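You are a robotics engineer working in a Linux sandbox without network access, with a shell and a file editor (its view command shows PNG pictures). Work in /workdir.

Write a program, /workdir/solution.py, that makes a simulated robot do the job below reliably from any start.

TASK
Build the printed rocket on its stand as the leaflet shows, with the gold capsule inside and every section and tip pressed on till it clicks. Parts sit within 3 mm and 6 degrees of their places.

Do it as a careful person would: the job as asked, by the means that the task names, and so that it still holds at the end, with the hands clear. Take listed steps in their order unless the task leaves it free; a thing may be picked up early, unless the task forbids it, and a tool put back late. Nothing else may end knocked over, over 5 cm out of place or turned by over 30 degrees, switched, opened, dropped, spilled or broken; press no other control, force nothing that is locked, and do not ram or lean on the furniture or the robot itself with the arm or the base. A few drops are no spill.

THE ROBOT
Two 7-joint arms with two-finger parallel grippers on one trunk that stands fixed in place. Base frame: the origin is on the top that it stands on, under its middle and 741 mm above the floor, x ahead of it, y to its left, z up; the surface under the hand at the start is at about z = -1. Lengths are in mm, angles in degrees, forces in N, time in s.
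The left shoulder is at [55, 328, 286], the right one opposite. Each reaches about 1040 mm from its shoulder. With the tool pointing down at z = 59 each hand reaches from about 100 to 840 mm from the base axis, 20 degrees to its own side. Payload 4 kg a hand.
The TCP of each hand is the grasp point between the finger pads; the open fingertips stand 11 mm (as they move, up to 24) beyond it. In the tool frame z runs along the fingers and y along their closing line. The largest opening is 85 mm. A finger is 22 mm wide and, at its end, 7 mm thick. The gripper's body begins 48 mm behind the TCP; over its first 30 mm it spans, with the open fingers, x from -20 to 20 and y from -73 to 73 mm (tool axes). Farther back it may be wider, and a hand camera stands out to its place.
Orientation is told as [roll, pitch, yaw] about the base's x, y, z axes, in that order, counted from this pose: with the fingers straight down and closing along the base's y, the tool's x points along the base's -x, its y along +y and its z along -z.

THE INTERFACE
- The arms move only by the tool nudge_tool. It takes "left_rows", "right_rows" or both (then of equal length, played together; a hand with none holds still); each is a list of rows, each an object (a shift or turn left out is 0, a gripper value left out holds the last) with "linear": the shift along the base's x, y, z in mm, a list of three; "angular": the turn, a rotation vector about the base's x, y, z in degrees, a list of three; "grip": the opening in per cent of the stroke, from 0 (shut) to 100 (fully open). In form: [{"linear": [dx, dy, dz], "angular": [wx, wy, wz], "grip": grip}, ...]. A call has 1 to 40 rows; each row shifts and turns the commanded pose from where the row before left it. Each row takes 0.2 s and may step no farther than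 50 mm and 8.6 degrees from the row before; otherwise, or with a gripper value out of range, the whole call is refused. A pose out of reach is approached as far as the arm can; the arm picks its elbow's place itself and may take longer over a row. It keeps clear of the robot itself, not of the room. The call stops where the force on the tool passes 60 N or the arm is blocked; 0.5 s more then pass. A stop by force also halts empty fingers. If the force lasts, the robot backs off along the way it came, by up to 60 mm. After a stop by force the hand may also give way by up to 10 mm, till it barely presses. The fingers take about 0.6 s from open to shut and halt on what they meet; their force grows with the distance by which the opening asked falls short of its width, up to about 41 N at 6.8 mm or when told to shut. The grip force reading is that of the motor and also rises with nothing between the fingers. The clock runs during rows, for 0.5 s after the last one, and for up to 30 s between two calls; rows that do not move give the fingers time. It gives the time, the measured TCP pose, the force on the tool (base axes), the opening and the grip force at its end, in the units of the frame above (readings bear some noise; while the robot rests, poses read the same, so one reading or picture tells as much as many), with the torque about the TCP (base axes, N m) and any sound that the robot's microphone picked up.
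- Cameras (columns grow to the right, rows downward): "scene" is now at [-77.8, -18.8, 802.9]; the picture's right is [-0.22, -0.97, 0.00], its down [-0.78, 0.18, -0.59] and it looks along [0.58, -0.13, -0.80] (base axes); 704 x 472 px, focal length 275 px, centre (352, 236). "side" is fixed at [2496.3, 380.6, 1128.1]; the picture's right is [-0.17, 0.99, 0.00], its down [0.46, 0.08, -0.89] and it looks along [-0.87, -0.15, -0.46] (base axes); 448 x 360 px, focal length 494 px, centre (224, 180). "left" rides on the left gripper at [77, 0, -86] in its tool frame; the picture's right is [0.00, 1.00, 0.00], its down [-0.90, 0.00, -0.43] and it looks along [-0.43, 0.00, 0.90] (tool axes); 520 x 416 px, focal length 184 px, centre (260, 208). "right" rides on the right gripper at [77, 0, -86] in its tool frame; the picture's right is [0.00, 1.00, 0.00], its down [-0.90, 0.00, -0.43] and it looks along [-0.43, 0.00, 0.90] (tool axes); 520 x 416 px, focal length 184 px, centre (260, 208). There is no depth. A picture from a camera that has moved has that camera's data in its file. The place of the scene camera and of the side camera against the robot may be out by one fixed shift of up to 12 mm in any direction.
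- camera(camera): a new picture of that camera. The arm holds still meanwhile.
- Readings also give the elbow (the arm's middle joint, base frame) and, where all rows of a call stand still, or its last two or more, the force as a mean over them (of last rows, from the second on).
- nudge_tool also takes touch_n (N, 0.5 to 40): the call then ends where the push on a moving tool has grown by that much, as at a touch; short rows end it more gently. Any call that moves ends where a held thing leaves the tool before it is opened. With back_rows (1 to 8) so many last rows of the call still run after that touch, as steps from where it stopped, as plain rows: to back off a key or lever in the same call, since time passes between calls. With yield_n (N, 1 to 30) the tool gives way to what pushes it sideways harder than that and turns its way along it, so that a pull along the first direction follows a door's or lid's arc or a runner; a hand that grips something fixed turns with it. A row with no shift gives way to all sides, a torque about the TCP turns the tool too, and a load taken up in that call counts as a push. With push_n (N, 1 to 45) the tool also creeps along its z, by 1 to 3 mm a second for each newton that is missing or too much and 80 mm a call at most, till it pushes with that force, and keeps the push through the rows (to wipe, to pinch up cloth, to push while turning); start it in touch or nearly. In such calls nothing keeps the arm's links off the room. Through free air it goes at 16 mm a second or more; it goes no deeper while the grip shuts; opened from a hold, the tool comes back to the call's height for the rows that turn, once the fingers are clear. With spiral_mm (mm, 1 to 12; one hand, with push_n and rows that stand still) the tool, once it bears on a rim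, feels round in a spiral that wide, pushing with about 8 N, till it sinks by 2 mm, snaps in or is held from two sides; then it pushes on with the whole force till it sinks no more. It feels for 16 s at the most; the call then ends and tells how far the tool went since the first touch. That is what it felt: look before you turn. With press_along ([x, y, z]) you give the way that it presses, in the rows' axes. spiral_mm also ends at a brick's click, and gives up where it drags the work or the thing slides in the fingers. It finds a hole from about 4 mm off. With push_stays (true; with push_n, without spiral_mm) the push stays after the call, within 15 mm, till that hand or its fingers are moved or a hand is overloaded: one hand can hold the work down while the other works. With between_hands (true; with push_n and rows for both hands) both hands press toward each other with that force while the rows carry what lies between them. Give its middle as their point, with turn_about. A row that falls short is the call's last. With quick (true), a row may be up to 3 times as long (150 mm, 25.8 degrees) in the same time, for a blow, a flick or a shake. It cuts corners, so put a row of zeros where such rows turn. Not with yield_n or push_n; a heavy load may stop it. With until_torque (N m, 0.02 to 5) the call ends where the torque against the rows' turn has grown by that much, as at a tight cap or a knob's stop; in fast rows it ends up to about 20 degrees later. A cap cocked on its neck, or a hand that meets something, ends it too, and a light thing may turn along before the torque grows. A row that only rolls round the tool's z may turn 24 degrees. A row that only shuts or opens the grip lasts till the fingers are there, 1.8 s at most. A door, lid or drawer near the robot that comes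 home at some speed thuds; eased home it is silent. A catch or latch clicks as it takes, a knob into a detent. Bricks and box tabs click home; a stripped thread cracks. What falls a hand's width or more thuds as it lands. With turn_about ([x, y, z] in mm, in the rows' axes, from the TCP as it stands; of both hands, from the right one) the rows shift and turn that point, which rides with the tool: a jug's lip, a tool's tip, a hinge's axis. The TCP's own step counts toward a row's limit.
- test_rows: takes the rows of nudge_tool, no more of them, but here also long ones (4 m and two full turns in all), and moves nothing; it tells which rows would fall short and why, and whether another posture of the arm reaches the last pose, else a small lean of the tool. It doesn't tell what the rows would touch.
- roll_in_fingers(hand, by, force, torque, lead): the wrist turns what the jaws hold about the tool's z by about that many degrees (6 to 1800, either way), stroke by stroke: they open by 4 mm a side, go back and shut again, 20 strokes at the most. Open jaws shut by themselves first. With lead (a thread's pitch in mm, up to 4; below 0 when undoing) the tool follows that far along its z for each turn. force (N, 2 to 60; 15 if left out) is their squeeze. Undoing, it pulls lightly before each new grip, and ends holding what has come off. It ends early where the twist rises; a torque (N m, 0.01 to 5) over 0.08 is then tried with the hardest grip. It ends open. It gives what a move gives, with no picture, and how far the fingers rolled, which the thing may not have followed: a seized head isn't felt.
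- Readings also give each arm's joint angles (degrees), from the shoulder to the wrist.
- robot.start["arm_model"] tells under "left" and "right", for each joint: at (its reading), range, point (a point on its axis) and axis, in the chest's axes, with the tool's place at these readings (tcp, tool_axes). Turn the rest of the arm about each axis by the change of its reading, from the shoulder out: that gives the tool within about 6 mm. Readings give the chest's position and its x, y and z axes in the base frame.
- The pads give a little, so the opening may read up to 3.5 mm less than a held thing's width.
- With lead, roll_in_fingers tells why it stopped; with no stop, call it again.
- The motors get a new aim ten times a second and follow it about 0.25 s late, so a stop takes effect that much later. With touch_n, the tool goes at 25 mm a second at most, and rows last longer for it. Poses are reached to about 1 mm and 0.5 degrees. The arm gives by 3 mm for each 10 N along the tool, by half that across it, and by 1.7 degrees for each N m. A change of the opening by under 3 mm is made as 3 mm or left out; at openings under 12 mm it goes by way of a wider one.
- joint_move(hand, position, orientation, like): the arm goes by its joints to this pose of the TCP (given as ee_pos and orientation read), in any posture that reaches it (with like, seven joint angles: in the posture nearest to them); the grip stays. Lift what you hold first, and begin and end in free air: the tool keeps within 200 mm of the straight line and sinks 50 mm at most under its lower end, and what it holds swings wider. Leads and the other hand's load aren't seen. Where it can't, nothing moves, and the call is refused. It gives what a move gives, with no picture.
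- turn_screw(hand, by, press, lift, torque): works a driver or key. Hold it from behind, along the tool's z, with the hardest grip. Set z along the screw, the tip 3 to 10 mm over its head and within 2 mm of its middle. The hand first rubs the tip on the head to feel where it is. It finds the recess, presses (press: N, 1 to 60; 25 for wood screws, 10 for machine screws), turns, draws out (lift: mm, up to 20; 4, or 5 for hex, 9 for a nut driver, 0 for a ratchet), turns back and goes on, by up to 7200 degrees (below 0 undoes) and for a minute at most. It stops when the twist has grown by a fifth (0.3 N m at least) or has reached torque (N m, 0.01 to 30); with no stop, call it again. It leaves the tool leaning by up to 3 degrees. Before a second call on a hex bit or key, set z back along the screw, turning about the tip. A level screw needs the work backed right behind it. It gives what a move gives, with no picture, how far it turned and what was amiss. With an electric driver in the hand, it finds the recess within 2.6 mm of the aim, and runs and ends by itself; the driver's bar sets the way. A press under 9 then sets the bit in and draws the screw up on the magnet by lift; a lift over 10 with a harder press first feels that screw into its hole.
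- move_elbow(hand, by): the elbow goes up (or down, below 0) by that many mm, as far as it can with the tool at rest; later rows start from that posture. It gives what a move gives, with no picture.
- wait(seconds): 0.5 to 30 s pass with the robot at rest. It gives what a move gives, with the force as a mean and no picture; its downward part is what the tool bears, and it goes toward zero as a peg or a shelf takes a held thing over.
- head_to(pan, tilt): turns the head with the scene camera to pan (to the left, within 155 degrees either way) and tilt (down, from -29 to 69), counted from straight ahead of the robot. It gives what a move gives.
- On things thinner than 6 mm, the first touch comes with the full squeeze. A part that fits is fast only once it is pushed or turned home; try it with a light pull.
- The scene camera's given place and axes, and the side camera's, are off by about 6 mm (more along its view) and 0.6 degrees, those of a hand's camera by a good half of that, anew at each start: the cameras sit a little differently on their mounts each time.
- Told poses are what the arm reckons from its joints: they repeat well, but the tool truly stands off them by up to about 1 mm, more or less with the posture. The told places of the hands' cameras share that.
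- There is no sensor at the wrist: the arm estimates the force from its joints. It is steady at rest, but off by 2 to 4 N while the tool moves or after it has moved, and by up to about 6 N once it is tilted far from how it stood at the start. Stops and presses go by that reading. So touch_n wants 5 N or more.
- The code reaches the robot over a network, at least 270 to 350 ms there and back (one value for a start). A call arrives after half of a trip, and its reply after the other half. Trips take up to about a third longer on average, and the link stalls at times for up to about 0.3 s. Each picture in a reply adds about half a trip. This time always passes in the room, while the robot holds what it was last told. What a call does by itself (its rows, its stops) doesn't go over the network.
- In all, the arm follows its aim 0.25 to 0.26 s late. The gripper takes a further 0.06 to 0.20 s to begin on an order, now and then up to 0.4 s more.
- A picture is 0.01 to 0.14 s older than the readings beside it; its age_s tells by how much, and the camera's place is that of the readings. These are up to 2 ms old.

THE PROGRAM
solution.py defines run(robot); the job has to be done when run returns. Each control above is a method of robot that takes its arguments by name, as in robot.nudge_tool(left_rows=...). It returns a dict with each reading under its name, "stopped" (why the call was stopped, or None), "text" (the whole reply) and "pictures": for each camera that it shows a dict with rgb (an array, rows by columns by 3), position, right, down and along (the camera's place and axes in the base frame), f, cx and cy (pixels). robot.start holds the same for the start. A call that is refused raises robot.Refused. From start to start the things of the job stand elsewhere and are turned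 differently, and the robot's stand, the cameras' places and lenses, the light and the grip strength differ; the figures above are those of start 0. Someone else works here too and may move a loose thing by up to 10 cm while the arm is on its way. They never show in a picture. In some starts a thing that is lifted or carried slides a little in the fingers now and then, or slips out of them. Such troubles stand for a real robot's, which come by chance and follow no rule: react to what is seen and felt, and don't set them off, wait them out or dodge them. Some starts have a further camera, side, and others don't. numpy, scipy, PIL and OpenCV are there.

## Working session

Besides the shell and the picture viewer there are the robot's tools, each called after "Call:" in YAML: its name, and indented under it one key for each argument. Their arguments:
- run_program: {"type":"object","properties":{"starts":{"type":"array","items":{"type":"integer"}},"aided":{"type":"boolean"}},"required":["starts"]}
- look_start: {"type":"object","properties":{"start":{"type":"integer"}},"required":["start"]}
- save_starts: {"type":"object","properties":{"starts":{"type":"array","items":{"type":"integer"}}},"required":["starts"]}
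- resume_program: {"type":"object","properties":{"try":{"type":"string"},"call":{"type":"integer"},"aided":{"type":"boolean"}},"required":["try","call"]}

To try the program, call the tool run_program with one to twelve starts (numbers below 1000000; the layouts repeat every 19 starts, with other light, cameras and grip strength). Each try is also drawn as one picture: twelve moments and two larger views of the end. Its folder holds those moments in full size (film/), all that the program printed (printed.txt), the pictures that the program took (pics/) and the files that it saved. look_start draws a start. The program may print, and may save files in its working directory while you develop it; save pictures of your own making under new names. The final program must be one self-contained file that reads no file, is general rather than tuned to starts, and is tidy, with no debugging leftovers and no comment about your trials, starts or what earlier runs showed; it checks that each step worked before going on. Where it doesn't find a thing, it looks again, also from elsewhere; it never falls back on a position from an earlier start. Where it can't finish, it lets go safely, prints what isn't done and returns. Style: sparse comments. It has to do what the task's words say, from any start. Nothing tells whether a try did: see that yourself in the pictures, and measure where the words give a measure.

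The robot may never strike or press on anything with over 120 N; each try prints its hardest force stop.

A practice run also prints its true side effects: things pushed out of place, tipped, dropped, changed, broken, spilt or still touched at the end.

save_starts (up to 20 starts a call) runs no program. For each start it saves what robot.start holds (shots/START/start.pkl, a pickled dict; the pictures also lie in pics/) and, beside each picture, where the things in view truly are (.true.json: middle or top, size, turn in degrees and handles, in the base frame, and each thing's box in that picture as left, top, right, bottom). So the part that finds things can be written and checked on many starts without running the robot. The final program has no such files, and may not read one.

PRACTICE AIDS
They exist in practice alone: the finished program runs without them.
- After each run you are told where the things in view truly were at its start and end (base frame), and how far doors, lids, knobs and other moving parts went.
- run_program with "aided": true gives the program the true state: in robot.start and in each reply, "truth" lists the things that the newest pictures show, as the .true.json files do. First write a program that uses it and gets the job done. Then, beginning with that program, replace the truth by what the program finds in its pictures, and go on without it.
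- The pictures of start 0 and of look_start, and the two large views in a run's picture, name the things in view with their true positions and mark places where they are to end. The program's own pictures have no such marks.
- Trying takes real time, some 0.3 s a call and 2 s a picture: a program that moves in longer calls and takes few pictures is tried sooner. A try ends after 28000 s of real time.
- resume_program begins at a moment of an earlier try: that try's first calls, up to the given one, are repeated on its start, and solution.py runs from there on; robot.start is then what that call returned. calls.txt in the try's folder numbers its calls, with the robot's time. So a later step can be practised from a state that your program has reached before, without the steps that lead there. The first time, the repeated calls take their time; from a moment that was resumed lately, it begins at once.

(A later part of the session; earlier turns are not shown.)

View /workdir/dev/a.png

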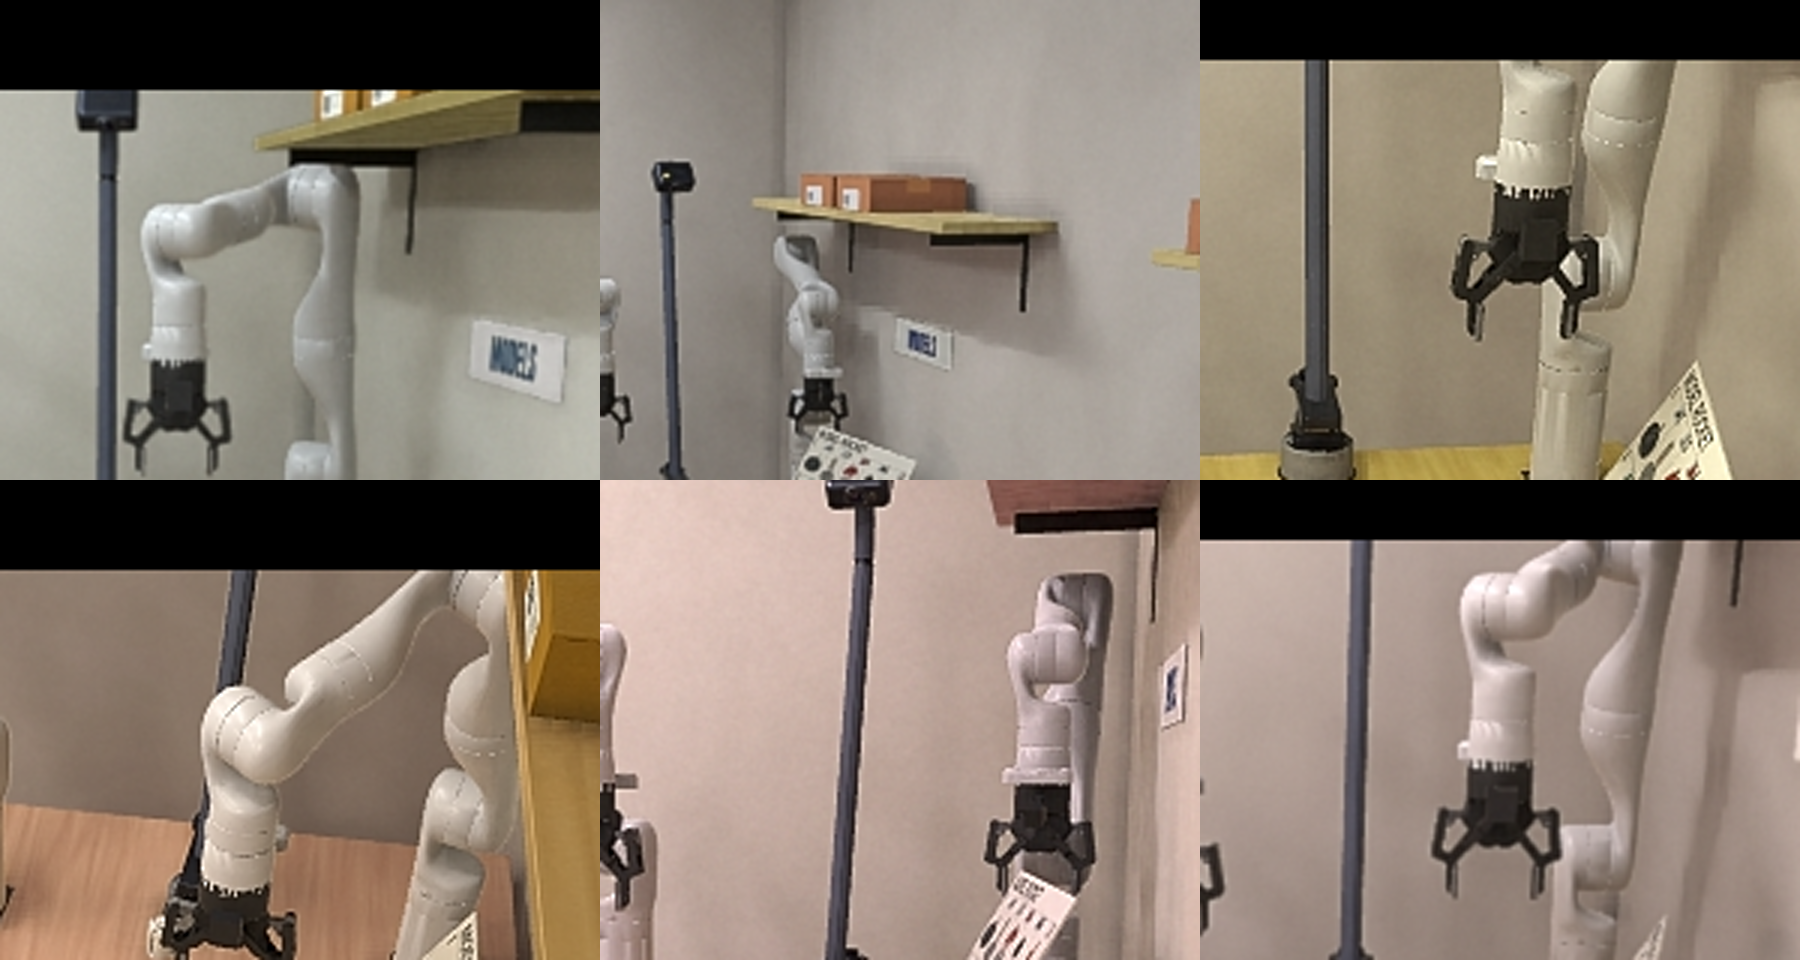

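```bash
cd /workdir; ls; ls dev dev/src; wc -l dev/src/*.py dev/*.py; cat dev/mk.sh
```

```text
dev
pics
runs
shots
solution.py
start0
dev:
a.png
dbg.py
e1.py
e2.py
e3.py
e4.py
e5.py
e6.py
e7.py
fake.py
geo.py
k0.py
kin0.py
lib0.py
log.pkl
m0.png
m1.png
m15.py
m2.png
mk.sh
mont.py
montage.py
pr.sh
rec.py
src
t.py
t2.py
truth.py
vz.py
x0.py

dev/src:
a_base.py
b_shape.py
c_parts.py
d_fit.py
e_arm.py
f_space.py
g_rig.py
   79 dev/src/a_base.py
   80 dev/src/b_shape.py
   53 dev/src/c_parts.py
  180 dev/src/d_fit.py
   72 dev/src/e_arm.py
   52 dev/src/f_space.py
  181 dev/src/g_rig.py
   11 dev/dbg.py
   18 dev/e1.py
   47 dev/e2.py
   35 dev/e3.py
   48 dev/e4.py
   35 dev/e5.py
   51 dev/e6.py
   21 dev/e7.py
   20 dev/fake.py
   50 dev/geo.py
   14 dev/k0.py
   42 dev/kin0.py
   45 dev/lib0.py
    1 dev/m15.py
   16 dev/mont.py
    9 dev/montage.py
   42 dev/rec.py
   35 dev/t.py
   24 dev/t2.py
    9 dev/truth.py
   63 dev/vz.py
   45 dev/x0.py
 1378 total
#!/bin/bash
cd /workdir/dev; cat src/*.py rec.py "$@" > ../solution.py; python3 -c "exec(open('../solution.py').read())"
```

```bash
cd /workdir/dev/src; cat a_base.py b_shape.py c_parts.py
```

```text
"""Builds the model rocket on its stand. Lengths are in mm, angles in degrees, forces in N."""
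import functools
import itertools
import warnings

import cv2
import numpy as np
from scipy import ndimage
from scipy.sparse.csgraph import dijkstra
from scipy.spatial import ConvexHull, cKDTree
from scipy.spatial.transform import Rotation

warnings.filterwarnings("ignore", message="Gimbal lock")

X, Y, Z = np.eye(3)
HANDS = ("right", "left")
TOOL_DOWN = np.diag([-1.0, 1.0, -1.0])


class Failed(Exception):
    """A step that could not be done."""


def unit(v):
    v = np.asarray(v, float)
    return v / np.maximum(np.linalg.norm(v, axis=-1, keepdims=True), 1e-12)


def norm(v):
    return np.linalg.norm(v, axis=-1)


def wrap(angle, period=360.0):
    return (angle + period / 2) % period - period / 2


def rot(axis, degrees):
    x, y, z = axis
    k = np.array([[0, -z, y], [z, 0, -x], [-y, x, 0.0]])
    a = np.radians(degrees)[..., None, None]
    return np.eye(3) + np.sin(a) * k + (1 - np.cos(a)) * (k @ k)


def from_rotvec(v):
    return Rotation.from_rotvec(v, degrees=True).as_matrix()


def to_rotvec(R):
    return Rotation.from_matrix(R).as_rotvec(degrees=True)


def angle_between(a, b):
    return np.degrees(np.arccos(np.clip(np.sum(unit(a) * unit(b), -1), -1, 1)))


def heading(v):
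    return np.degrees(np.arctan2(v[1], v[0]))


def pose(p=(0, 0, 0), R=np.eye(3)):
    T = np.eye(4)
    T[:3, :3], T[:3, 3] = R, p
    return T


def inv(T):
    return pose(-T[:3, :3].T @ T[:3, 3], T[:3, :3].T)


def apply(T, points):
    return np.asarray(points, float) @ T[:3, :3].T + T[:3, 3]


def shifted(T, d):
    return pose(T[:3, 3] + d, T[:3, :3])


def turned(axis, degrees):
    return pose(R=rot(axis, degrees))


# ---------------------------------------------------------------- shapes

def box(x, y, z):
    return [(a, b, c) for a in x for b in y for c in z]


def segment(a, b, spacing=1.5):
    a, b = np.array(a, float), np.array(b, float)
    n = max(2, int(norm(b - a) / spacing + 0.37))
    t = np.linspace(0, 1, 2 * n + 1)[1::2, None]
    return a + t * (b - a), np.tile(unit(b - a), (n, 1))


def ring(r, z, x=0.0, y=0.0):
    a = np.linspace(0, 2 * np.pi, int(np.clip(3 * r + 0.37, 20, 120)), endpoint=False)
    c, s = np.cos(a), np.sin(a)
    return np.stack([x + r * c, y + r * s, z + 0 * a], 1), np.stack([-s, c, 0 * a], 1)


class Shape:
    """A union of lathed bodies (x, y, [(radius, height), ...]) and convex blocks, with further drawn edges."""

    def __init__(self, lathes=(), blocks=(), marks=()):
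        self.lathes = [(np.array([x, y, 0.0]), np.array(p, float)) for x, y, p in lathes]
        self.hulls = [ConvexHull(np.array(b, float)) for b in blocks]
        edges, self.pieces, self.flanks = list(marks), [h.points for h in self.hulls], []
        for c, p in self.lathes:
            way = unit(np.diff(np.vstack([(0, p[0, 1]), p, (0, p[-1, 1])]), axis=0))
            edges += [ring(r, z, *c[:2]) for (r, z), a, b in zip(p, way, way[1:]) if a @ b < 0.9 and r > 2]
            steps = [i + 1 for i in range(len(p) - 1) if p[i, 1] == p[i + 1, 1]]
            for part in np.split(p, steps):
                self.pieces.append(np.vstack([ring(1, 0)[0] * r + c + z * Z for r, z in part]))
                self.pieces[-1] = np.vstack([self.pieces[-1]] + [ring(r, z, *c[:2])[0] for r, z in part if r > 8])
                for a, b in zip(part, part[1:]):
                    if b[1] - a[1] > 1.6:
                        q, t = segment((a[0], 0, a[1]), (b[0], 0, b[1]))
                        self.flanks.append(np.column_stack([np.tile(c[:2], (len(q), 1)), q[:, ::2], t[:, 0] / t[:, 2]]))
        for h in self.hulls:
            for i, (tri, near) in enumerate(zip(h.simplices, h.neighbors)):
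                edges += [segment(*h.points[np.delete(tri, k)]) for k, j in enumerate(near)
                          if j > i and h.equations[i, :3] @ h.equations[j, :3] < 0.95]
        self.points, self.tangents = (np.vstack(e) for e in zip(*edges))
        self.planes = [np.unique(h.equations.round(5), axis=0) for h in self.hulls]
        self.corners = np.vstack(self.pieces)
        self.low, self.high = self.corners.min(0), self.corners.max(0)
        self.middle, self.radius = (self.low + self.high) / 2, norm(self.high - self.low) / 2

    def edges(self, eye):
        """Edge points and their tangents, with the outline of the round flanks as seen from eye."""
        points, tangents = [self.points], [self.tangents]
        if self.flanks:
            x, y, r, z, slope = np.vstack(self.flanks).T
            c = (r + slope * (eye[2] - z)) / np.maximum(np.hypot(eye[0] - x, eye[1] - y), 1e-6)
            for side in (1, -1):
                a = np.arctan2(eye[1] - y, eye[0] - x) + side * np.arccos(np.clip(c, -1, 1))
                points.append(np.stack([x + r * np.cos(a), y + r * np.sin(a), z], 1)[abs(c) < 1])
                tangents.append(unit(np.stack([slope * np.cos(a), slope * np.sin(a), 1 + 0 * a], 1))[abs(c) < 1])
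        return np.vstack(points), np.vstack(tangents)

    def inside(self, q, depth):
        hit = np.zeros(len(q), bool)
        for c, p in self.lathes:
            r = np.minimum(*(np.interp(q[:, 2] + d, p[:, 1], p[:, 0], 0, 0) for d in (depth, -depth)))
            hit |= np.hypot(q[:, 0] - c[0], q[:, 1] - c[1]) < r - depth
        for e in self.planes:
            hit |= (q @ e[:, :3].T + e[:, 3]).max(1) < -depth
        return hit

    def hides(self, points, eye, depth=0.25):
        way = unit(eye - points)
        with np.errstate(divide="ignore", invalid="ignore"):
            t = np.sort([(self.low + min(depth, 0) - points) / way, (self.high - min(depth, 0) - points) / way], 0)
        a, b = np.maximum(np.nanmax(t[0], 1), 0.8), np.minimum(np.nanmin(t[1], 1), norm(eye - points))
        hidden = a < b
        t = a[hidden, None] + (b - a)[hidden, None] * np.linspace(0, 1, 28) ** 1.6
        q = points[hidden, None] + way[hidden, None] * t[..., None]
        hidden[hidden] = self.inside(q.reshape(-1, 3), depth).reshape(t.shape).any(1)
        return hidden


def section(height, radius=22, peg=11, peg_height=8, bevel=0.7, marks=()):
    top = height + peg_height
    return Shape([(0, 0, [(radius - bevel, 0), (radius, bevel), (radius, height - bevel), (radius - bevel, height),
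                          (peg, height), (peg, top - 1.2), (peg - 1.2, top)])], marks=marks)


def cone(shank, height, radii, hole):
    return Shape([(0, 0, [(radii[0], 0), *zip(radii, np.linspace(shank, height, len(radii)))])], marks=[ring(hole, 0)])


def slot_edges():
    path = np.array([(21.9, 0, 6), (21.9, 2.3, 6), (21.9, 2.3, 50), (17.8, 2.3, 50), (17.8, 4.3, 50), (13.2, 4.3, 50),
                     (13.2, 0, 50)])
    paths = [path * (1, side, 1) @ rot(Z, turn).T for turn in (0, 90, 180, 270) for side in (1, -1)]
    return [segment(a, b, 1.2) for p in paths for a, b in zip(p, p[1:])]


PIN = 38.5 / 2 ** 0.5
SHAPES = {
    "stand": Shape([(0, 0, [(62, 1), (62, 9.8), (60, 12), (18, 12), (18, 20.9), (16.9, 22)]),
                    *[(k, k, [(9, 12), (9, 21), (8, 22), (5, 22), (5, 37), (4, 38)]) for k in (PIN, -PIN)]],
                   [box((-8, 8), (-8, 8), (22, 34.4)) + box((-6.4, 6.4), (-6.4, 6.4), (36,))]),
    "tail": section(50, bevel=0.01, marks=slot_edges()),
    "fin": Shape(blocks=[box((0, 4), (-4, 4), (0, 43.5)),
                         box((4, 46.5), (-2, 2), (0, 20)) + box((4, 20.5), (-2, 2), (43.5,))]),
    "collar": section(13),
    "booster": section(62, 11, 6, 6.5),
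    "tip": cone(7, 27.5, [11, 10.9, 10.4, 9.1, 7.0, 4.25, 0.8], 7),
    "tank": section(36),
    "band": section(13),
    "cabin": section(26, marks=[ring(7.7, 34)]),
    "capsule": Shape([(0, 0, [(6.35, 0), (7.15, 0.8), (7.15, 19), (3.8, 24)])]),
    "nose": cone(14, 55.7, [22, 21.7, 20.1, 17.2, 13.2, 7.8, 1.2], 12),
}
CONTRAST = np.array([[0.3, 0.5, 0.2], [0.8, -0.8, 0], [0.35, 0.35, -0.7]])


def fingertip(opening):
    """How far the fingertips stand beyond the TCP."""
    return np.sqrt(57.15 ** 2 - (opening / 2 - 5.4) ** 2) - 32.5


@functools.lru_cache(None)
def gripper(opening):
    end, blocks = fingertip(opening), [box((-38, 38), (-38, 38), (-130, -75)) + box((-18, 18), (-30, 30), (-48,))]
    for side in (1, -1):
        pad, back, outer, knuckle = side * (opening / 2 + np.array([0, 7, 13, 27]))
        blocks += [box((-11, 11), (pad, back), (end - 38, end)) + box((-9, 9), (outer,), (end - 38, end - 6)),
                   box((-14, 14), (pad + 3 * side, knuckle), (end - 50, end - 38))
                   + box((-20, 20), (8 * side, 68 * side), (-85, -75))]
    return Shape(blocks=blocks)
```

```bash
cd /workdir/dev/src; cat d_fit.py e_arm.py
```

```text
# ---------------------------------------------------------------- fitting shapes to pictures

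class Body:
    """A shape at a pose, in the base frame or, while a hand holds it, in that tool's frame."""

    def __init__(self, kind, T, hand=None):
        self.kind, self.T, self.hand = kind, T, hand
        self.shape = SHAPES[kind] if isinstance(kind, str) else kind
        self.score = 0.0

    @property
    def p(self):
        return self.T[:3, 3]

    @property
    def axis(self):
        return self.T[:3, 2]

    def moved(self, T):
        return Body(self.kind, T, self.hand)


class View:
    def __init__(self, hand, picture, tool, opening):
        self.hand, self.tool, self.opening = hand, tool, round(opening)
        self.f, self.centre = picture["f"], np.array([picture["cx"], picture["cy"]]) - 0.5
        self.rgb = np.ascontiguousarray(picture["rgb"], np.uint8)
        self.size = np.array(self.rgb.shape[1::-1])
        self.drift = np.zeros(3)

    def pixels(self, q):
        return self.centre + self.f * q[..., :2] / np.maximum(q[..., 2:], 1e-3)

    def sample(self, image, uv):
        uv = uv.astype(np.float32)
        return cv2.remap(image, uv[..., 0], uv[..., 1], cv2.INTER_CUBIC, borderMode=cv2.BORDER_REPLICATE)


class Sight:
    """The hand cameras' true mounts and the parts' common scale, and the fits that use and refine them."""

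    def __init__(self, mounts):
        self.mounts, self.scale = dict(mounts), 1.0

    def camera(self, view):
        return shifted(view.tool @ self.mounts[view.hand], view.drift)

    def project(self, view, points):
        return view.pixels(apply(inv(self.camera(view)), points))

    def size_of(self, body):
        return self.scale if isinstance(body.kind, str) else 1.0

    def to_camera(self, view, body):
        """The matrix that takes the shape's own points into the camera's frame."""
        M = inv(self.mounts[view.hand] if body.hand else self.camera(view)) @ body.T
        M[:3, :3] *= self.size_of(body)
        return M

    def mask(self, view, bodies, zoom=1, origin=(0, 0), size=None):
        image = np.zeros((view.size if size is None else size)[::-1] * zoom, np.uint8)
        for body in bodies:
            M = self.to_camera(view, body)
            for piece in body.shape.pieces:
                q = apply(M, piece)
                if (q[:, 2] > 5).all():
                    uv = (view.pixels(q) - origin + 0.5) * zoom - 0.5
                    cv2.fillConvexPoly(image, cv2.convexHull(np.int32(np.clip(uv, -2e4, 2e4) * 16)), 1, shift=4)
        return image

    def visible_edges(self, view, body, others):
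        """Visible edge points (shape frame), their picture normals and which of them lie on the outline."""
        M = self.to_camera(view, body)
        eye = np.linalg.inv(M)[:3, 3]
        points, tangents = body.shape.edges(eye)
        q = apply(M, points)
        uv = view.pixels(q)
        along = view.pixels(q + tangents @ M[:3, :3].T * 0.1) - uv
        keep = (q[:, 2] > 10) & (uv > 4).all(1) & (uv < view.size - 5).all(1) & (norm(along) > 0.02 * view.f / q[:, 2])
        keep[keep] = ~body.shape.hides(points[keep], eye)
        for other in others:
            if other is not body and keep.any() and other.hand in (None, view.hand):
                N = np.linalg.inv(self.to_camera(view, other))
                keep[keep] = ~other.shape.hides(apply(N, q[keep]), N[:3, 3], -1.2 if other.hand != body.hand or
                                                not isinstance(other.kind, str) else 0.25)
        points, uv, normals = points[keep], uv[keep], unit(along[keep]) @ np.array([[0, 1], [-1, 0]])
        if len(points) < 3:
            return points[:0], normals[:0], np.zeros(0, bool)
        origin = np.floor(uv.min(0)) - 3
        mask = self.mask(view, [body], 4, origin, np.int32(uv.max(0) - origin + 4))
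        plus, minus = (mask[tuple(np.int32((uv + d * normals - origin + 0.5) * 4).T[::-1])] for d in (0.6, -0.6))
        normals[plus > minus] *= -1
        outline = plus != minus
        pairs = cKDTree(uv).query_pairs(3.0, output_type="ndarray")
        i, j = np.vstack([pairs, pairs[:, ::-1]]).T
        gap = abs(np.sum((uv[j] - uv[i]) * normals[i], 1))
        crowded = np.zeros(len(uv), bool)
        crowded[i[(abs(np.sum(normals[i] * normals[j], 1)) > 0.9) & (gap < 2.2) & outline[j]]] = True
        keep = outline | ~crowded
        return points[keep], normals[keep], outline[keep]

    def match(self, view, body, edges, reach):
        """Finds each edge in the picture along its normal; gives the pixels found and their weights."""
        points, normals, outline = edges
        uv = view.pixels(apply(self.to_camera(view, body), points))
        steps = np.arange(-reach - 1.5, reach + 1.6, 0.5)
        line = uv[:, None] + steps[:, None] * normals[:, None]
        side = (normals @ np.array([[0, 1], [-1, 0]]))[:, None]
        image = view.rgb.astype(np.float32)
        profile = sum(view.sample(image, line + k * side) for k in (-0.9, 0, 0.9)) / 3
        change = (profile[:, 2:] - profile[:, :-2]) @ CONTRAST.T
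        strength = ndimage.gaussian_filter1d(change, 0.8, axis=1)
        strength = norm(strength)
        a, b, c = strength[:, :-2], strength[:, 1:-1], strength[:, 2:]
        at = steps[2:-2] + 0.25 * np.clip((a - c) / np.minimum(a - 2 * b + c, -1e-6), -1, 1)
        best = np.argmax(np.where((b >= a) & (b > c), b * np.exp(-0.5 * (at / (0.8 * reach)) ** 2), 0), 1)
        rows = np.arange(len(uv))
        peak = np.where((b >= a) & (b > c), b, 0)[rows, best]
        weight = peak ** 2 / (peak ** 2 + 9.0 ** 2) * np.where(outline, 1.0, 0.5)
        return uv + at[rows, best, None] * normals, weight

    def fit(self, pairs, slack, others=(), reaches=(5, 3, 2, 1.5, 1.5), camera=None, scale=0.0, drift=0.0):
        """Moves bodies onto their edges in the (view, body) pairs.

        slack gives each free body's prior spread: three shifts and three turns along the axes of its frame.
        camera (six spreads), scale and drift free the mount, the parts' scale and each view's own place.
        """
        views = list(dict.fromkeys(v for v, _ in pairs))
        spreads = {**slack, **{v: [drift] * 3 for v in views if drift}, "scale": [scale], "swell": [0.15]}
        if camera is not None:
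            spreads["camera"] = camera
        ends = np.cumsum([len(s) for s in spreads.values()])
        slot = {key: slice(e - len(s), e) for (key, s), e in zip(spreads.items(), ends)}
        prior = 1 / np.maximum(np.concatenate(list(spreads.values())), 1e-5) ** 2
        total = np.zeros(len(prior))
        for reach in reaches:
            found = []
            for view, body in pairs:
                edges = self.visible_edges(view, body, [*others, Body(gripper(view.opening), np.eye(4), view.hand)])
                if len(edges[0]):
                    found.append((view, body, edges, *self.match(view, body, edges, reach)))
            for _ in range(3):
                H, g, tally = np.diag(prior), -prior * total, {b: np.array([0, 1e-9]) for _, b in pairs}
                for view, body, (points, normals, outline), seen, weight in found:
                    M = self.to_camera(view, body)
                    q = apply(M, points)
                    miss = np.sum((seen - view.pixels(q)) * normals, 1) - total[slot["swell"]] * outline
                    pull = view.f / q[:, 2:] * np.column_stack([normals, -np.sum(normals * q[:, :2], 1) / q[:, 2]])
                    C = (self.mounts[view.hand] if body.hand else self.camera(view))[:3, :3]
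                    J = np.zeros((len(q), len(prior)))
                    if body in slack:
                        J[:, slot[body]] = np.hstack([pull @ C.T, np.radians(np.cross(q - M[:3, 3], pull) @ C.T)])
                    if camera is not None:
                        J[:, slot["camera"]] = -np.hstack([pull, np.radians(np.cross(q, pull))])
                    if drift and not body.hand:
                        J[:, slot[view]] = -pull @ C.T
                    if isinstance(body.kind, str):
                        J[:, slot["scale"]] = np.sum((q - M[:3, 3]) * pull, 1, keepdims=True) / self.scale
                    J[:, slot["swell"]] = outline[:, None]
                    w = weight / (1 + (miss / (0.3 * reach)) ** 2) ** 2
                    H += J.T @ (J * w[:, None]) / 0.6
                    g += J.T @ (w * miss) / 0.6
                    tally[body] += np.sum(weight * np.exp(-0.5 * (miss / 0.6) ** 2)), np.sum(np.where(outline, 1, 0.5))
                step = np.linalg.solve(H, g)
                total += step
                for key, s in slot.items():
                    if isinstance(key, Body):
                        key.T = pose(key.p + step[s][:3], from_rotvec(step[s][3:]) @ key.T[:3, :3])
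                    elif isinstance(key, View):
                        key.drift = key.drift + step[s]
                    elif key == "camera":
                        hand = views[0].hand
                        self.mounts[hand] = self.mounts[hand] @ pose(step[s][:3], from_rotvec(step[s][3:]))
                    elif key == "scale":
                        self.scale += step[s][0]
        for body, (good, count) in tally.items():
            body.score, body.seen = good / count, count
        self.swell, self.cov, self.slot, self.found = total[slot["swell"]][0], np.linalg.inv(H), slot, found


# ---------------------------------------------------------------- kinematics

class Arm:
    """One arm's kinematics, taken back to all joints at zero from the robot's own model of it."""

    SWIVELS = np.arange(-75.0, 76, 15)

    def __init__(self, model, chest):
        points = np.vstack([model["point"], model["tcp"]]) + chest
        axes, tool = unit(model["axis"]), np.array(model["tool_axes"]).T
        for i in range(6, -1, -1):
            R = rot(axes[i], -model["at"][i])
            points[i + 1:] = points[i] + (points[i + 1:] - points[i]) @ R.T
            axes[i + 1:], tool = axes[i + 1:] @ R.T, R @ tool
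        self.points, self.axes, self.zero = points, np.round(axes), np.round(tool)
        self.limits = np.array(model["range"])
        self.shoulder = np.array([*points[0, :2], points[1, 2]])
        self.lengths = np.diff(points[1::2, 2])

    def chain(self, q):
        """The joints' places followed by the TCP, the joints' axes and the tool's axes."""
        R = np.broadcast_to(np.eye(3), q.shape[:-1] + (3, 3))
        points, axes = [np.broadcast_to(self.points[0], q.shape[:-1] + (3,))], []
        for i in range(7):
            R = R @ rot(self.axes[i], q[..., i])
            axes.append(R @ self.axes[i])
            points.append(points[-1] + R @ (self.points[i + 1] - self.points[i]))
        return np.stack(points, -2), np.stack(axes, -2), R @ self.zero

    def tool(self, q):
        points, _, R = self.chain(q)
        return pose(points[7], R)

    def postures(self, T):
        """Joint angles near those that reach T, for several places of the elbow and all four branches."""
        upper, lower, wrist = self.lengths
        v = T[:3, 3] - wrist * T[:3, 2] - self.shoulder
        d, n = norm(v), unit(v)
        if not upper - lower < d < upper + lower:
            return np.zeros((0, 7))
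        bend = np.arccos((d * d - upper ** 2 - lower ** 2) / (2 * upper * lower))
        a = (d * d + upper ** 2 - lower ** 2) / (2 * d)
        elbow = a * n + np.sqrt(upper ** 2 - a * a) * rot(n, self.SWIVELS) @ unit(Z - n * n[2])
        z = elbow / upper
        x = ((v - elbow) / lower - np.cos(bend) * z) / np.sin(bend)
        first = np.stack([x, np.cross(z, x), z], -1)
        last = np.swapaxes(first @ rot(Y, np.degrees(bend)), 1, 2) @ T[:3, :3] @ self.zero.T

        def angles(M, s):
            return np.stack([np.arctan2(s * M[:, 1, 2], s * M[:, 0, 2]), s * np.arccos(np.clip(M[:, 2, 2], -1, 1)),
                             np.arctan2(s * M[:, 2, 1], -s * M[:, 2, 0])], 1)

        q = [np.hstack([angles(first, s), np.full((len(z), 1), bend), angles(last, t)]) for s in (1, -1) for t in (1, -1)]
        return np.degrees(np.vstack(q)) * self.axes.sum(1)

    def solve(self, q, T):
        """The posture next to q that reaches T, or None."""
        for _ in range(20):
            points, axes, R = self.chain(q)
            miss = np.concatenate([T[:3, 3] - points[7], 5 * to_rotvec(T[:3, :3] @ R.T)])
            if norm(miss) < 0.05:
                return q
            J = np.hstack([np.radians(np.cross(axes, points[7] - points[:7])), 5 * axes]).T
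            step = J.T @ np.linalg.solve(J @ J.T + 0.02 * np.eye(6), miss)
            q = q + step / max(1, abs(step).max() / 12)
        return None

    def margin(self, q):
        """Degrees left before a joint's limit, or before the elbow comes too near straight."""
        return np.minimum(np.minimum(q - self.limits[:, 0], self.limits[:, 1] - q).min(-1), q[..., 3] - 14)
```

```bash
cd /workdir/dev/src; cat f_space.py g_rig.py
```

```text
# ---------------------------------------------------------------- free space

def disc(x, y, r, z=0.0):
    return ring(1, 0)[0] * r + (x, y, z)


def surface(blocks, spacing):
    points = []
    for block in blocks:
        hull = ConvexHull(block)
        for corners in hull.points[hull.simplices]:
            n = int(norm(corners - np.roll(corners, 1, 0)).max() / spacing) + 1
            points += [corners] + [np.array([(i, j, n - i - j) for i in range(n + 1) for j in range(n + 1 - i)]) @ corners / n]
    points = np.vstack(points)
    return points[np.unique(np.round(points / (0.7 * spacing)), axis=0, return_index=True)[1]]


@functools.lru_cache(None)
def hand_points(opening):
    """Points on the fingers and on the rest of the hand, with its camera, in the tool frame."""
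    palm, pad, link, other_pad, other_link = gripper(opening).pieces
    rest = [palm, link, other_link, box((38, 96), (-22, 22), (-125, -70)), box((-57, -38), (-25, 25), (-118, -72)),
            box((0, 92), (-47, 47), (-178, -132))]
    return np.vstack([pad, other_pad, surface([pad, other_pad], 5)]), np.vstack([*rest, surface(rest, 16)])


class Space:
    """Heights of what stands on the table, widened by three margins, inside an outline that keeps off the walls."""

    CORNER, SIZE, MARGINS, CEILING = np.array([-300, -800]), 1600, (1, 7, 18), 765

    def __init__(self, floor, solids, outline):
        self.maps = np.full((3, self.SIZE, self.SIZE), floor, np.float32)
        for solid in sorted(solids, key=lambda s: s[:, 2].max()):
            hull, top = cv2.convexHull(np.int32((solid[:, :2] - self.CORNER)[:, ::-1] * 16)), max(floor, solid[:, 2].max())
            for heights, margin in zip(self.maps, self.MARGINS):
                cv2.fillConvexPoly(heights, hull, float(top), shift=4)
                cv2.polylines(heights, [hull], True, float(top), 2 * margin, shift=4)
        self.outline = ConvexHull(outline[:, :2]).equations

    def height(self, points, level):
        i = np.clip(np.rint(points[..., :2] - self.CORNER).astype(int), 0, self.SIZE - 1)
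        return self.maps[level, i[..., 0], i[..., 1]]

    def above(self, points, level):
        return (points[..., 2] - self.height(points, level)).min(-1)

    def within(self, points):
        return np.minimum(-(points[..., :2] @ self.outline[:, :2].T + self.outline[:, 2]).max((-1, -2)),
                          self.CEILING - points[..., 2].max(-1))


# ---------------------------------------------------------------- moving the robot

def tool_axes(yaw, lean=0.0):
    """Fingers down, closing level; a lean above zero points them toward the camera's side and raises it."""
    return rot(Z, yaw) @ rot(Y, lean) @ TOOL_DOWN


def spine(arm, q):
    """Points along the middle of the upper arm (7), the forearm (7) and the wrist and hand (6)."""
    p = arm.chain(q)[0]
    return np.concatenate([np.linspace(p[..., a, :], p[..., b, :], n, axis=-2)[..., skip:, :]
                           for a, b, n, skip in ((1, 3, 9, 2), (3, 5, 8, 1), (5, 7, 7, 1))], -2)


class Rig:
    """The robot's controls, with collision-checked travel."""

    SPOKES = unit([(x, y, z) for x in (-1, 0, 1) for y in (-1, 0, 1) for z in (-1, 0) if x or y or z] + [Z])

    def __init__(self, robot):
        self.robot, self.last = robot, robot.start
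        chest = np.array(robot.start["chest position"])
        self.arms = {h: Arm(robot.start["arm_model"][h], chest) for h in HANDS}
        self.mounts = {}
        for h in HANDS:
            model = robot.start["arm_model"][h]
            tool = pose(model["tcp"] + chest, from_rotvec(to_rotvec(np.array(model["tool_axes"]).T)))
            self.mounts[h] = inv(tool) @ self.camera_pose(robot.start["pictures"][h])
        self.random = np.random.default_rng(0)
        self.snapped = False

    @staticmethod
    def camera_pose(picture):
        return pose(picture["position"], from_rotvec(to_rotvec(np.array([picture[k] for k in ("right", "down", "along")]).T)))

    def joints(self, hand):
        return np.array(self.last[hand + "_joint angles"])

    def tool(self, hand):
        turn = Rotation.from_euler("xyz", self.last[hand + "_orientation"], degrees=True)
        return pose(self.last[hand + "_ee_pos"], turn.as_matrix() @ TOOL_DOWN)

    def opening(self, hand):
        return float(np.clip(self.last[hand + "_opening"], 0, 85))

    def force(self, hand):
        return np.array(self.last.get(hand + "_mean force", self.last[hand + "_contact_force"]))

    def view(self, hand, picture):
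        return View(hand, picture, self.camera_pose(picture) @ inv(self.mounts[hand]), self.opening(hand))

    def look(self, hand):
        return self.view(hand, self.robot.camera(camera=hand)["pictures"][hand])

    def note(self, reply):
        self.last = reply
        self.snapped |= any(word in str(reply.get("heard", "")) for word in ("snap", "click"))
        if reply["stopped"] and "left the" in reply["stopped"]:
            raise Failed(reply["stopped"])
        return reply["stopped"]

    def nudge(self, hand, rows, **options):
        """Gives why the rows were cut short, or None."""
        reply = self.robot.nudge_tool(**{hand + "_rows": rows}, **options)
        return self.note(reply) or next((line for line in reply["text"].split("\n") if line.startswith("stopped")), None)

    def line(self, hand, T, step=30.0, opening=None, settle=0, **options):
        start = self.tool(hand)
        shift, turn = T[:3, 3] - start[:3, 3], to_rotvec(T[:3, :3] @ start[:3, :3].T)
        n = int(np.clip(np.ceil(max(norm(shift) / step, norm(turn) / 7)), 1, 40 - settle))
        rows = [{"linear": (shift / n).tolist(), "angular": (turn / n).tolist()} for _ in range(n)] + [{}] * settle
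        if opening is not None:
            rows[0]["grip"] = min(100.0, opening / 0.85)
        return self.nudge(hand, rows, **options)

    def shift(self, hand, by, step=30.0, **options):
        return self.line(hand, shifted(self.tool(hand), by), step, **options)

    def grip(self, hand, opening):
        self.nudge(hand, [{"grip": min(100.0, opening / 0.85)}])

    def arm_clearance(self, hand, q, space):
        """Room left (mm) between the arm in postures q and the table's things, the walls and the robot itself."""
        arm, other = self.arms[hand], HANDS[hand == "right"]
        line = spine(arm, q)
        skin = (line[:, :17, None] + 52 * self.SPOKES).reshape(len(q), -1, 3)
        own = np.concatenate([line[:, :5], np.broadcast_to(np.linspace(arm.shoulder * (1, 1, 0), arm.shoulder, 5), (len(q), 5, 3))], 1)
        return np.min([space.above(skin, 2) - 8, space.within(skin),
                       norm(line[:, :, None] - spine(self.arms[other], self.joints(other))).min((1, 2)) - 150,
                       norm(line[:, 15:, None] - own[:, None]).min((1, 2)) - 135], 0)

    def posture(self, hand, T, space, lift=0.0, near=None):
        """The cost of the best way to hold the tool at T and to raise it by lift, and that raised posture."""
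        arm, top = self.arms[hand], shifted(T, lift * Z)
        q, raised = arm.postures(T), arm.postures(top)
        if not len(q) or not len(raised):
            return np.inf, None
        margin = np.minimum(arm.margin(q), arm.margin(raised))
        keep = (margin > 3) & (abs(q - raised).max(1) < 75)
        if not keep.any():
            return np.inf, None
        q, margin = q[keep], margin[keep]
        room = self.arm_clearance(hand, q, space)
        cost = (np.maximum(0, 25 - margin) + 0.1 * abs(np.tile(arm.SWIVELS, 4))[keep] + 0.06 * abs(q[:, 4])
                + 0.6 * np.maximum(0, 18 - abs(q[:, 5])) + 0.25 * np.maximum(0, 25 - room) + 1e3 * (room < -5)
                + 0.04 * abs(q - (self.joints(hand) if near is None else near)).max(1))
        for i in np.argsort(cost)[:3]:
            low = arm.solve(q[i], T) if cost[i] < 1e3 else None
            high = None if low is None else arm.solve(low, top)
            if high is not None:
                both = np.array([low, high])
                if arm.margin(both).min() > 4 and self.arm_clearance(hand, both, space).min() > 0:
                    return cost[i], high
        return np.inf, None

    def clearance(self, hand, q, space, load):
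        points, _, R = self.arms[hand].chain(q)
        skin = points[:, 7:] + load @ np.swapaxes(R, 1, 2)
        return np.min([self.arm_clearance(hand, q, space), space.above(skin, 2) - 10, space.within(skin[:, ::3]),
                       10 * (self.arms[hand].margin(q) - 3)], 0)

    def route(self, hand, goal, space, load):
        """Postures that lead to goal along free straight lines in joint space."""
        arm, start = self.arms[hand], self.joints(hand)
        nodes, checked = [start, goal], {}
        least = np.minimum(self.clearance(hand, np.array(nodes), space, load) - 2, 0)

        def free(i, j):
            if (i, j) not in checked:
                q = np.linspace(nodes[i], nodes[j], int(norm(nodes[i] - nodes[j]) / 3) + 2)
                allowed = np.linspace(*(least[k] if k < 2 else 0 for k in (i, j)), len(q))
                checked[i, j] = checked[j, i] = all((self.clearance(hand, q[s], space, load) >= allowed[s]).all()
                                                    for s in (slice(None, None, 5), slice(None)))
            return checked[i, j]

        for spread in (0, 0, 10, 20, 30, 45):
            while True:
                cost = norm(np.array(nodes)[:, None] - nodes) + 25
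                for edge in (e for e in checked if not checked[e]):
                    cost[edge] = np.inf
                before = dijkstra(cost, indices=1, return_predecessors=True)[1]
                if before[0] < 0:
                    break
                path = [0]
                while path[-1] != 1:
                    path.append(before[path[-1]])
                if all(free(i, j) for i, j in zip(path, path[1:])):
                    return [nodes[i] for i in path[1:]]
            for t, rise, pull in itertools.product((0, 0.3, 0.5, 0.7, 1), (0, 60, 150), (0, 0.25)):
                q = start + t * (goal - start) + self.random.normal(0, spread, 7)
                T = arm.tool(q)
                q = arm.solve(q, shifted(T, rise * Z + pull * ((350, 0, 0) - T[:3, 3]) * (1, 1, 0)))
                if q is not None and min(norm(nodes - q)) > 1 and self.clearance(hand, q[None], space, load)[0] > 0:
                    nodes.append(q)
        raise Failed(f"no free way for the {hand} arm")

    def swing(self, hand, q):
        """One straight line in joint space, in pieces short enough for the robot to keep to it."""
        start, T = self.joints(hand), self.arms[hand].tool(q)
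        track = self.arms[hand].chain(np.linspace(start, q, 12))[0][:, 7]
        size, sink = abs(q - start).max(), track[[0, -1], 2].min() - track[:, 2].min()
        if size < 95 and sink < 30 and norm(track - np.linspace(track[0], track[-1], 12)).max() < 130:
            angles = Rotation.from_matrix(T[:3, :3] @ TOOL_DOWN.T).as_euler("xyz", degrees=True)
            try:
                stopped = self.note(self.robot.joint_move(hand=hand, position=T[:3, 3].tolist(),
                                                          orientation=angles.tolist(), like=q.tolist()))
            except self.robot.Refused:
                stopped = self.line(hand, T) if size < 10 else False
            if stopped:
                raise Failed(stopped)
            if stopped is None:
                return
        self.swing(hand, (start + q) / 2)
        self.swing(hand, q)

    def travel(self, hand, goal, space, held=()):
        load = np.vstack([*hand_points(round(self.opening(hand))), *held])
        for q in self.route(hand, goal, space, load):
            self.swing(hand, q)
```

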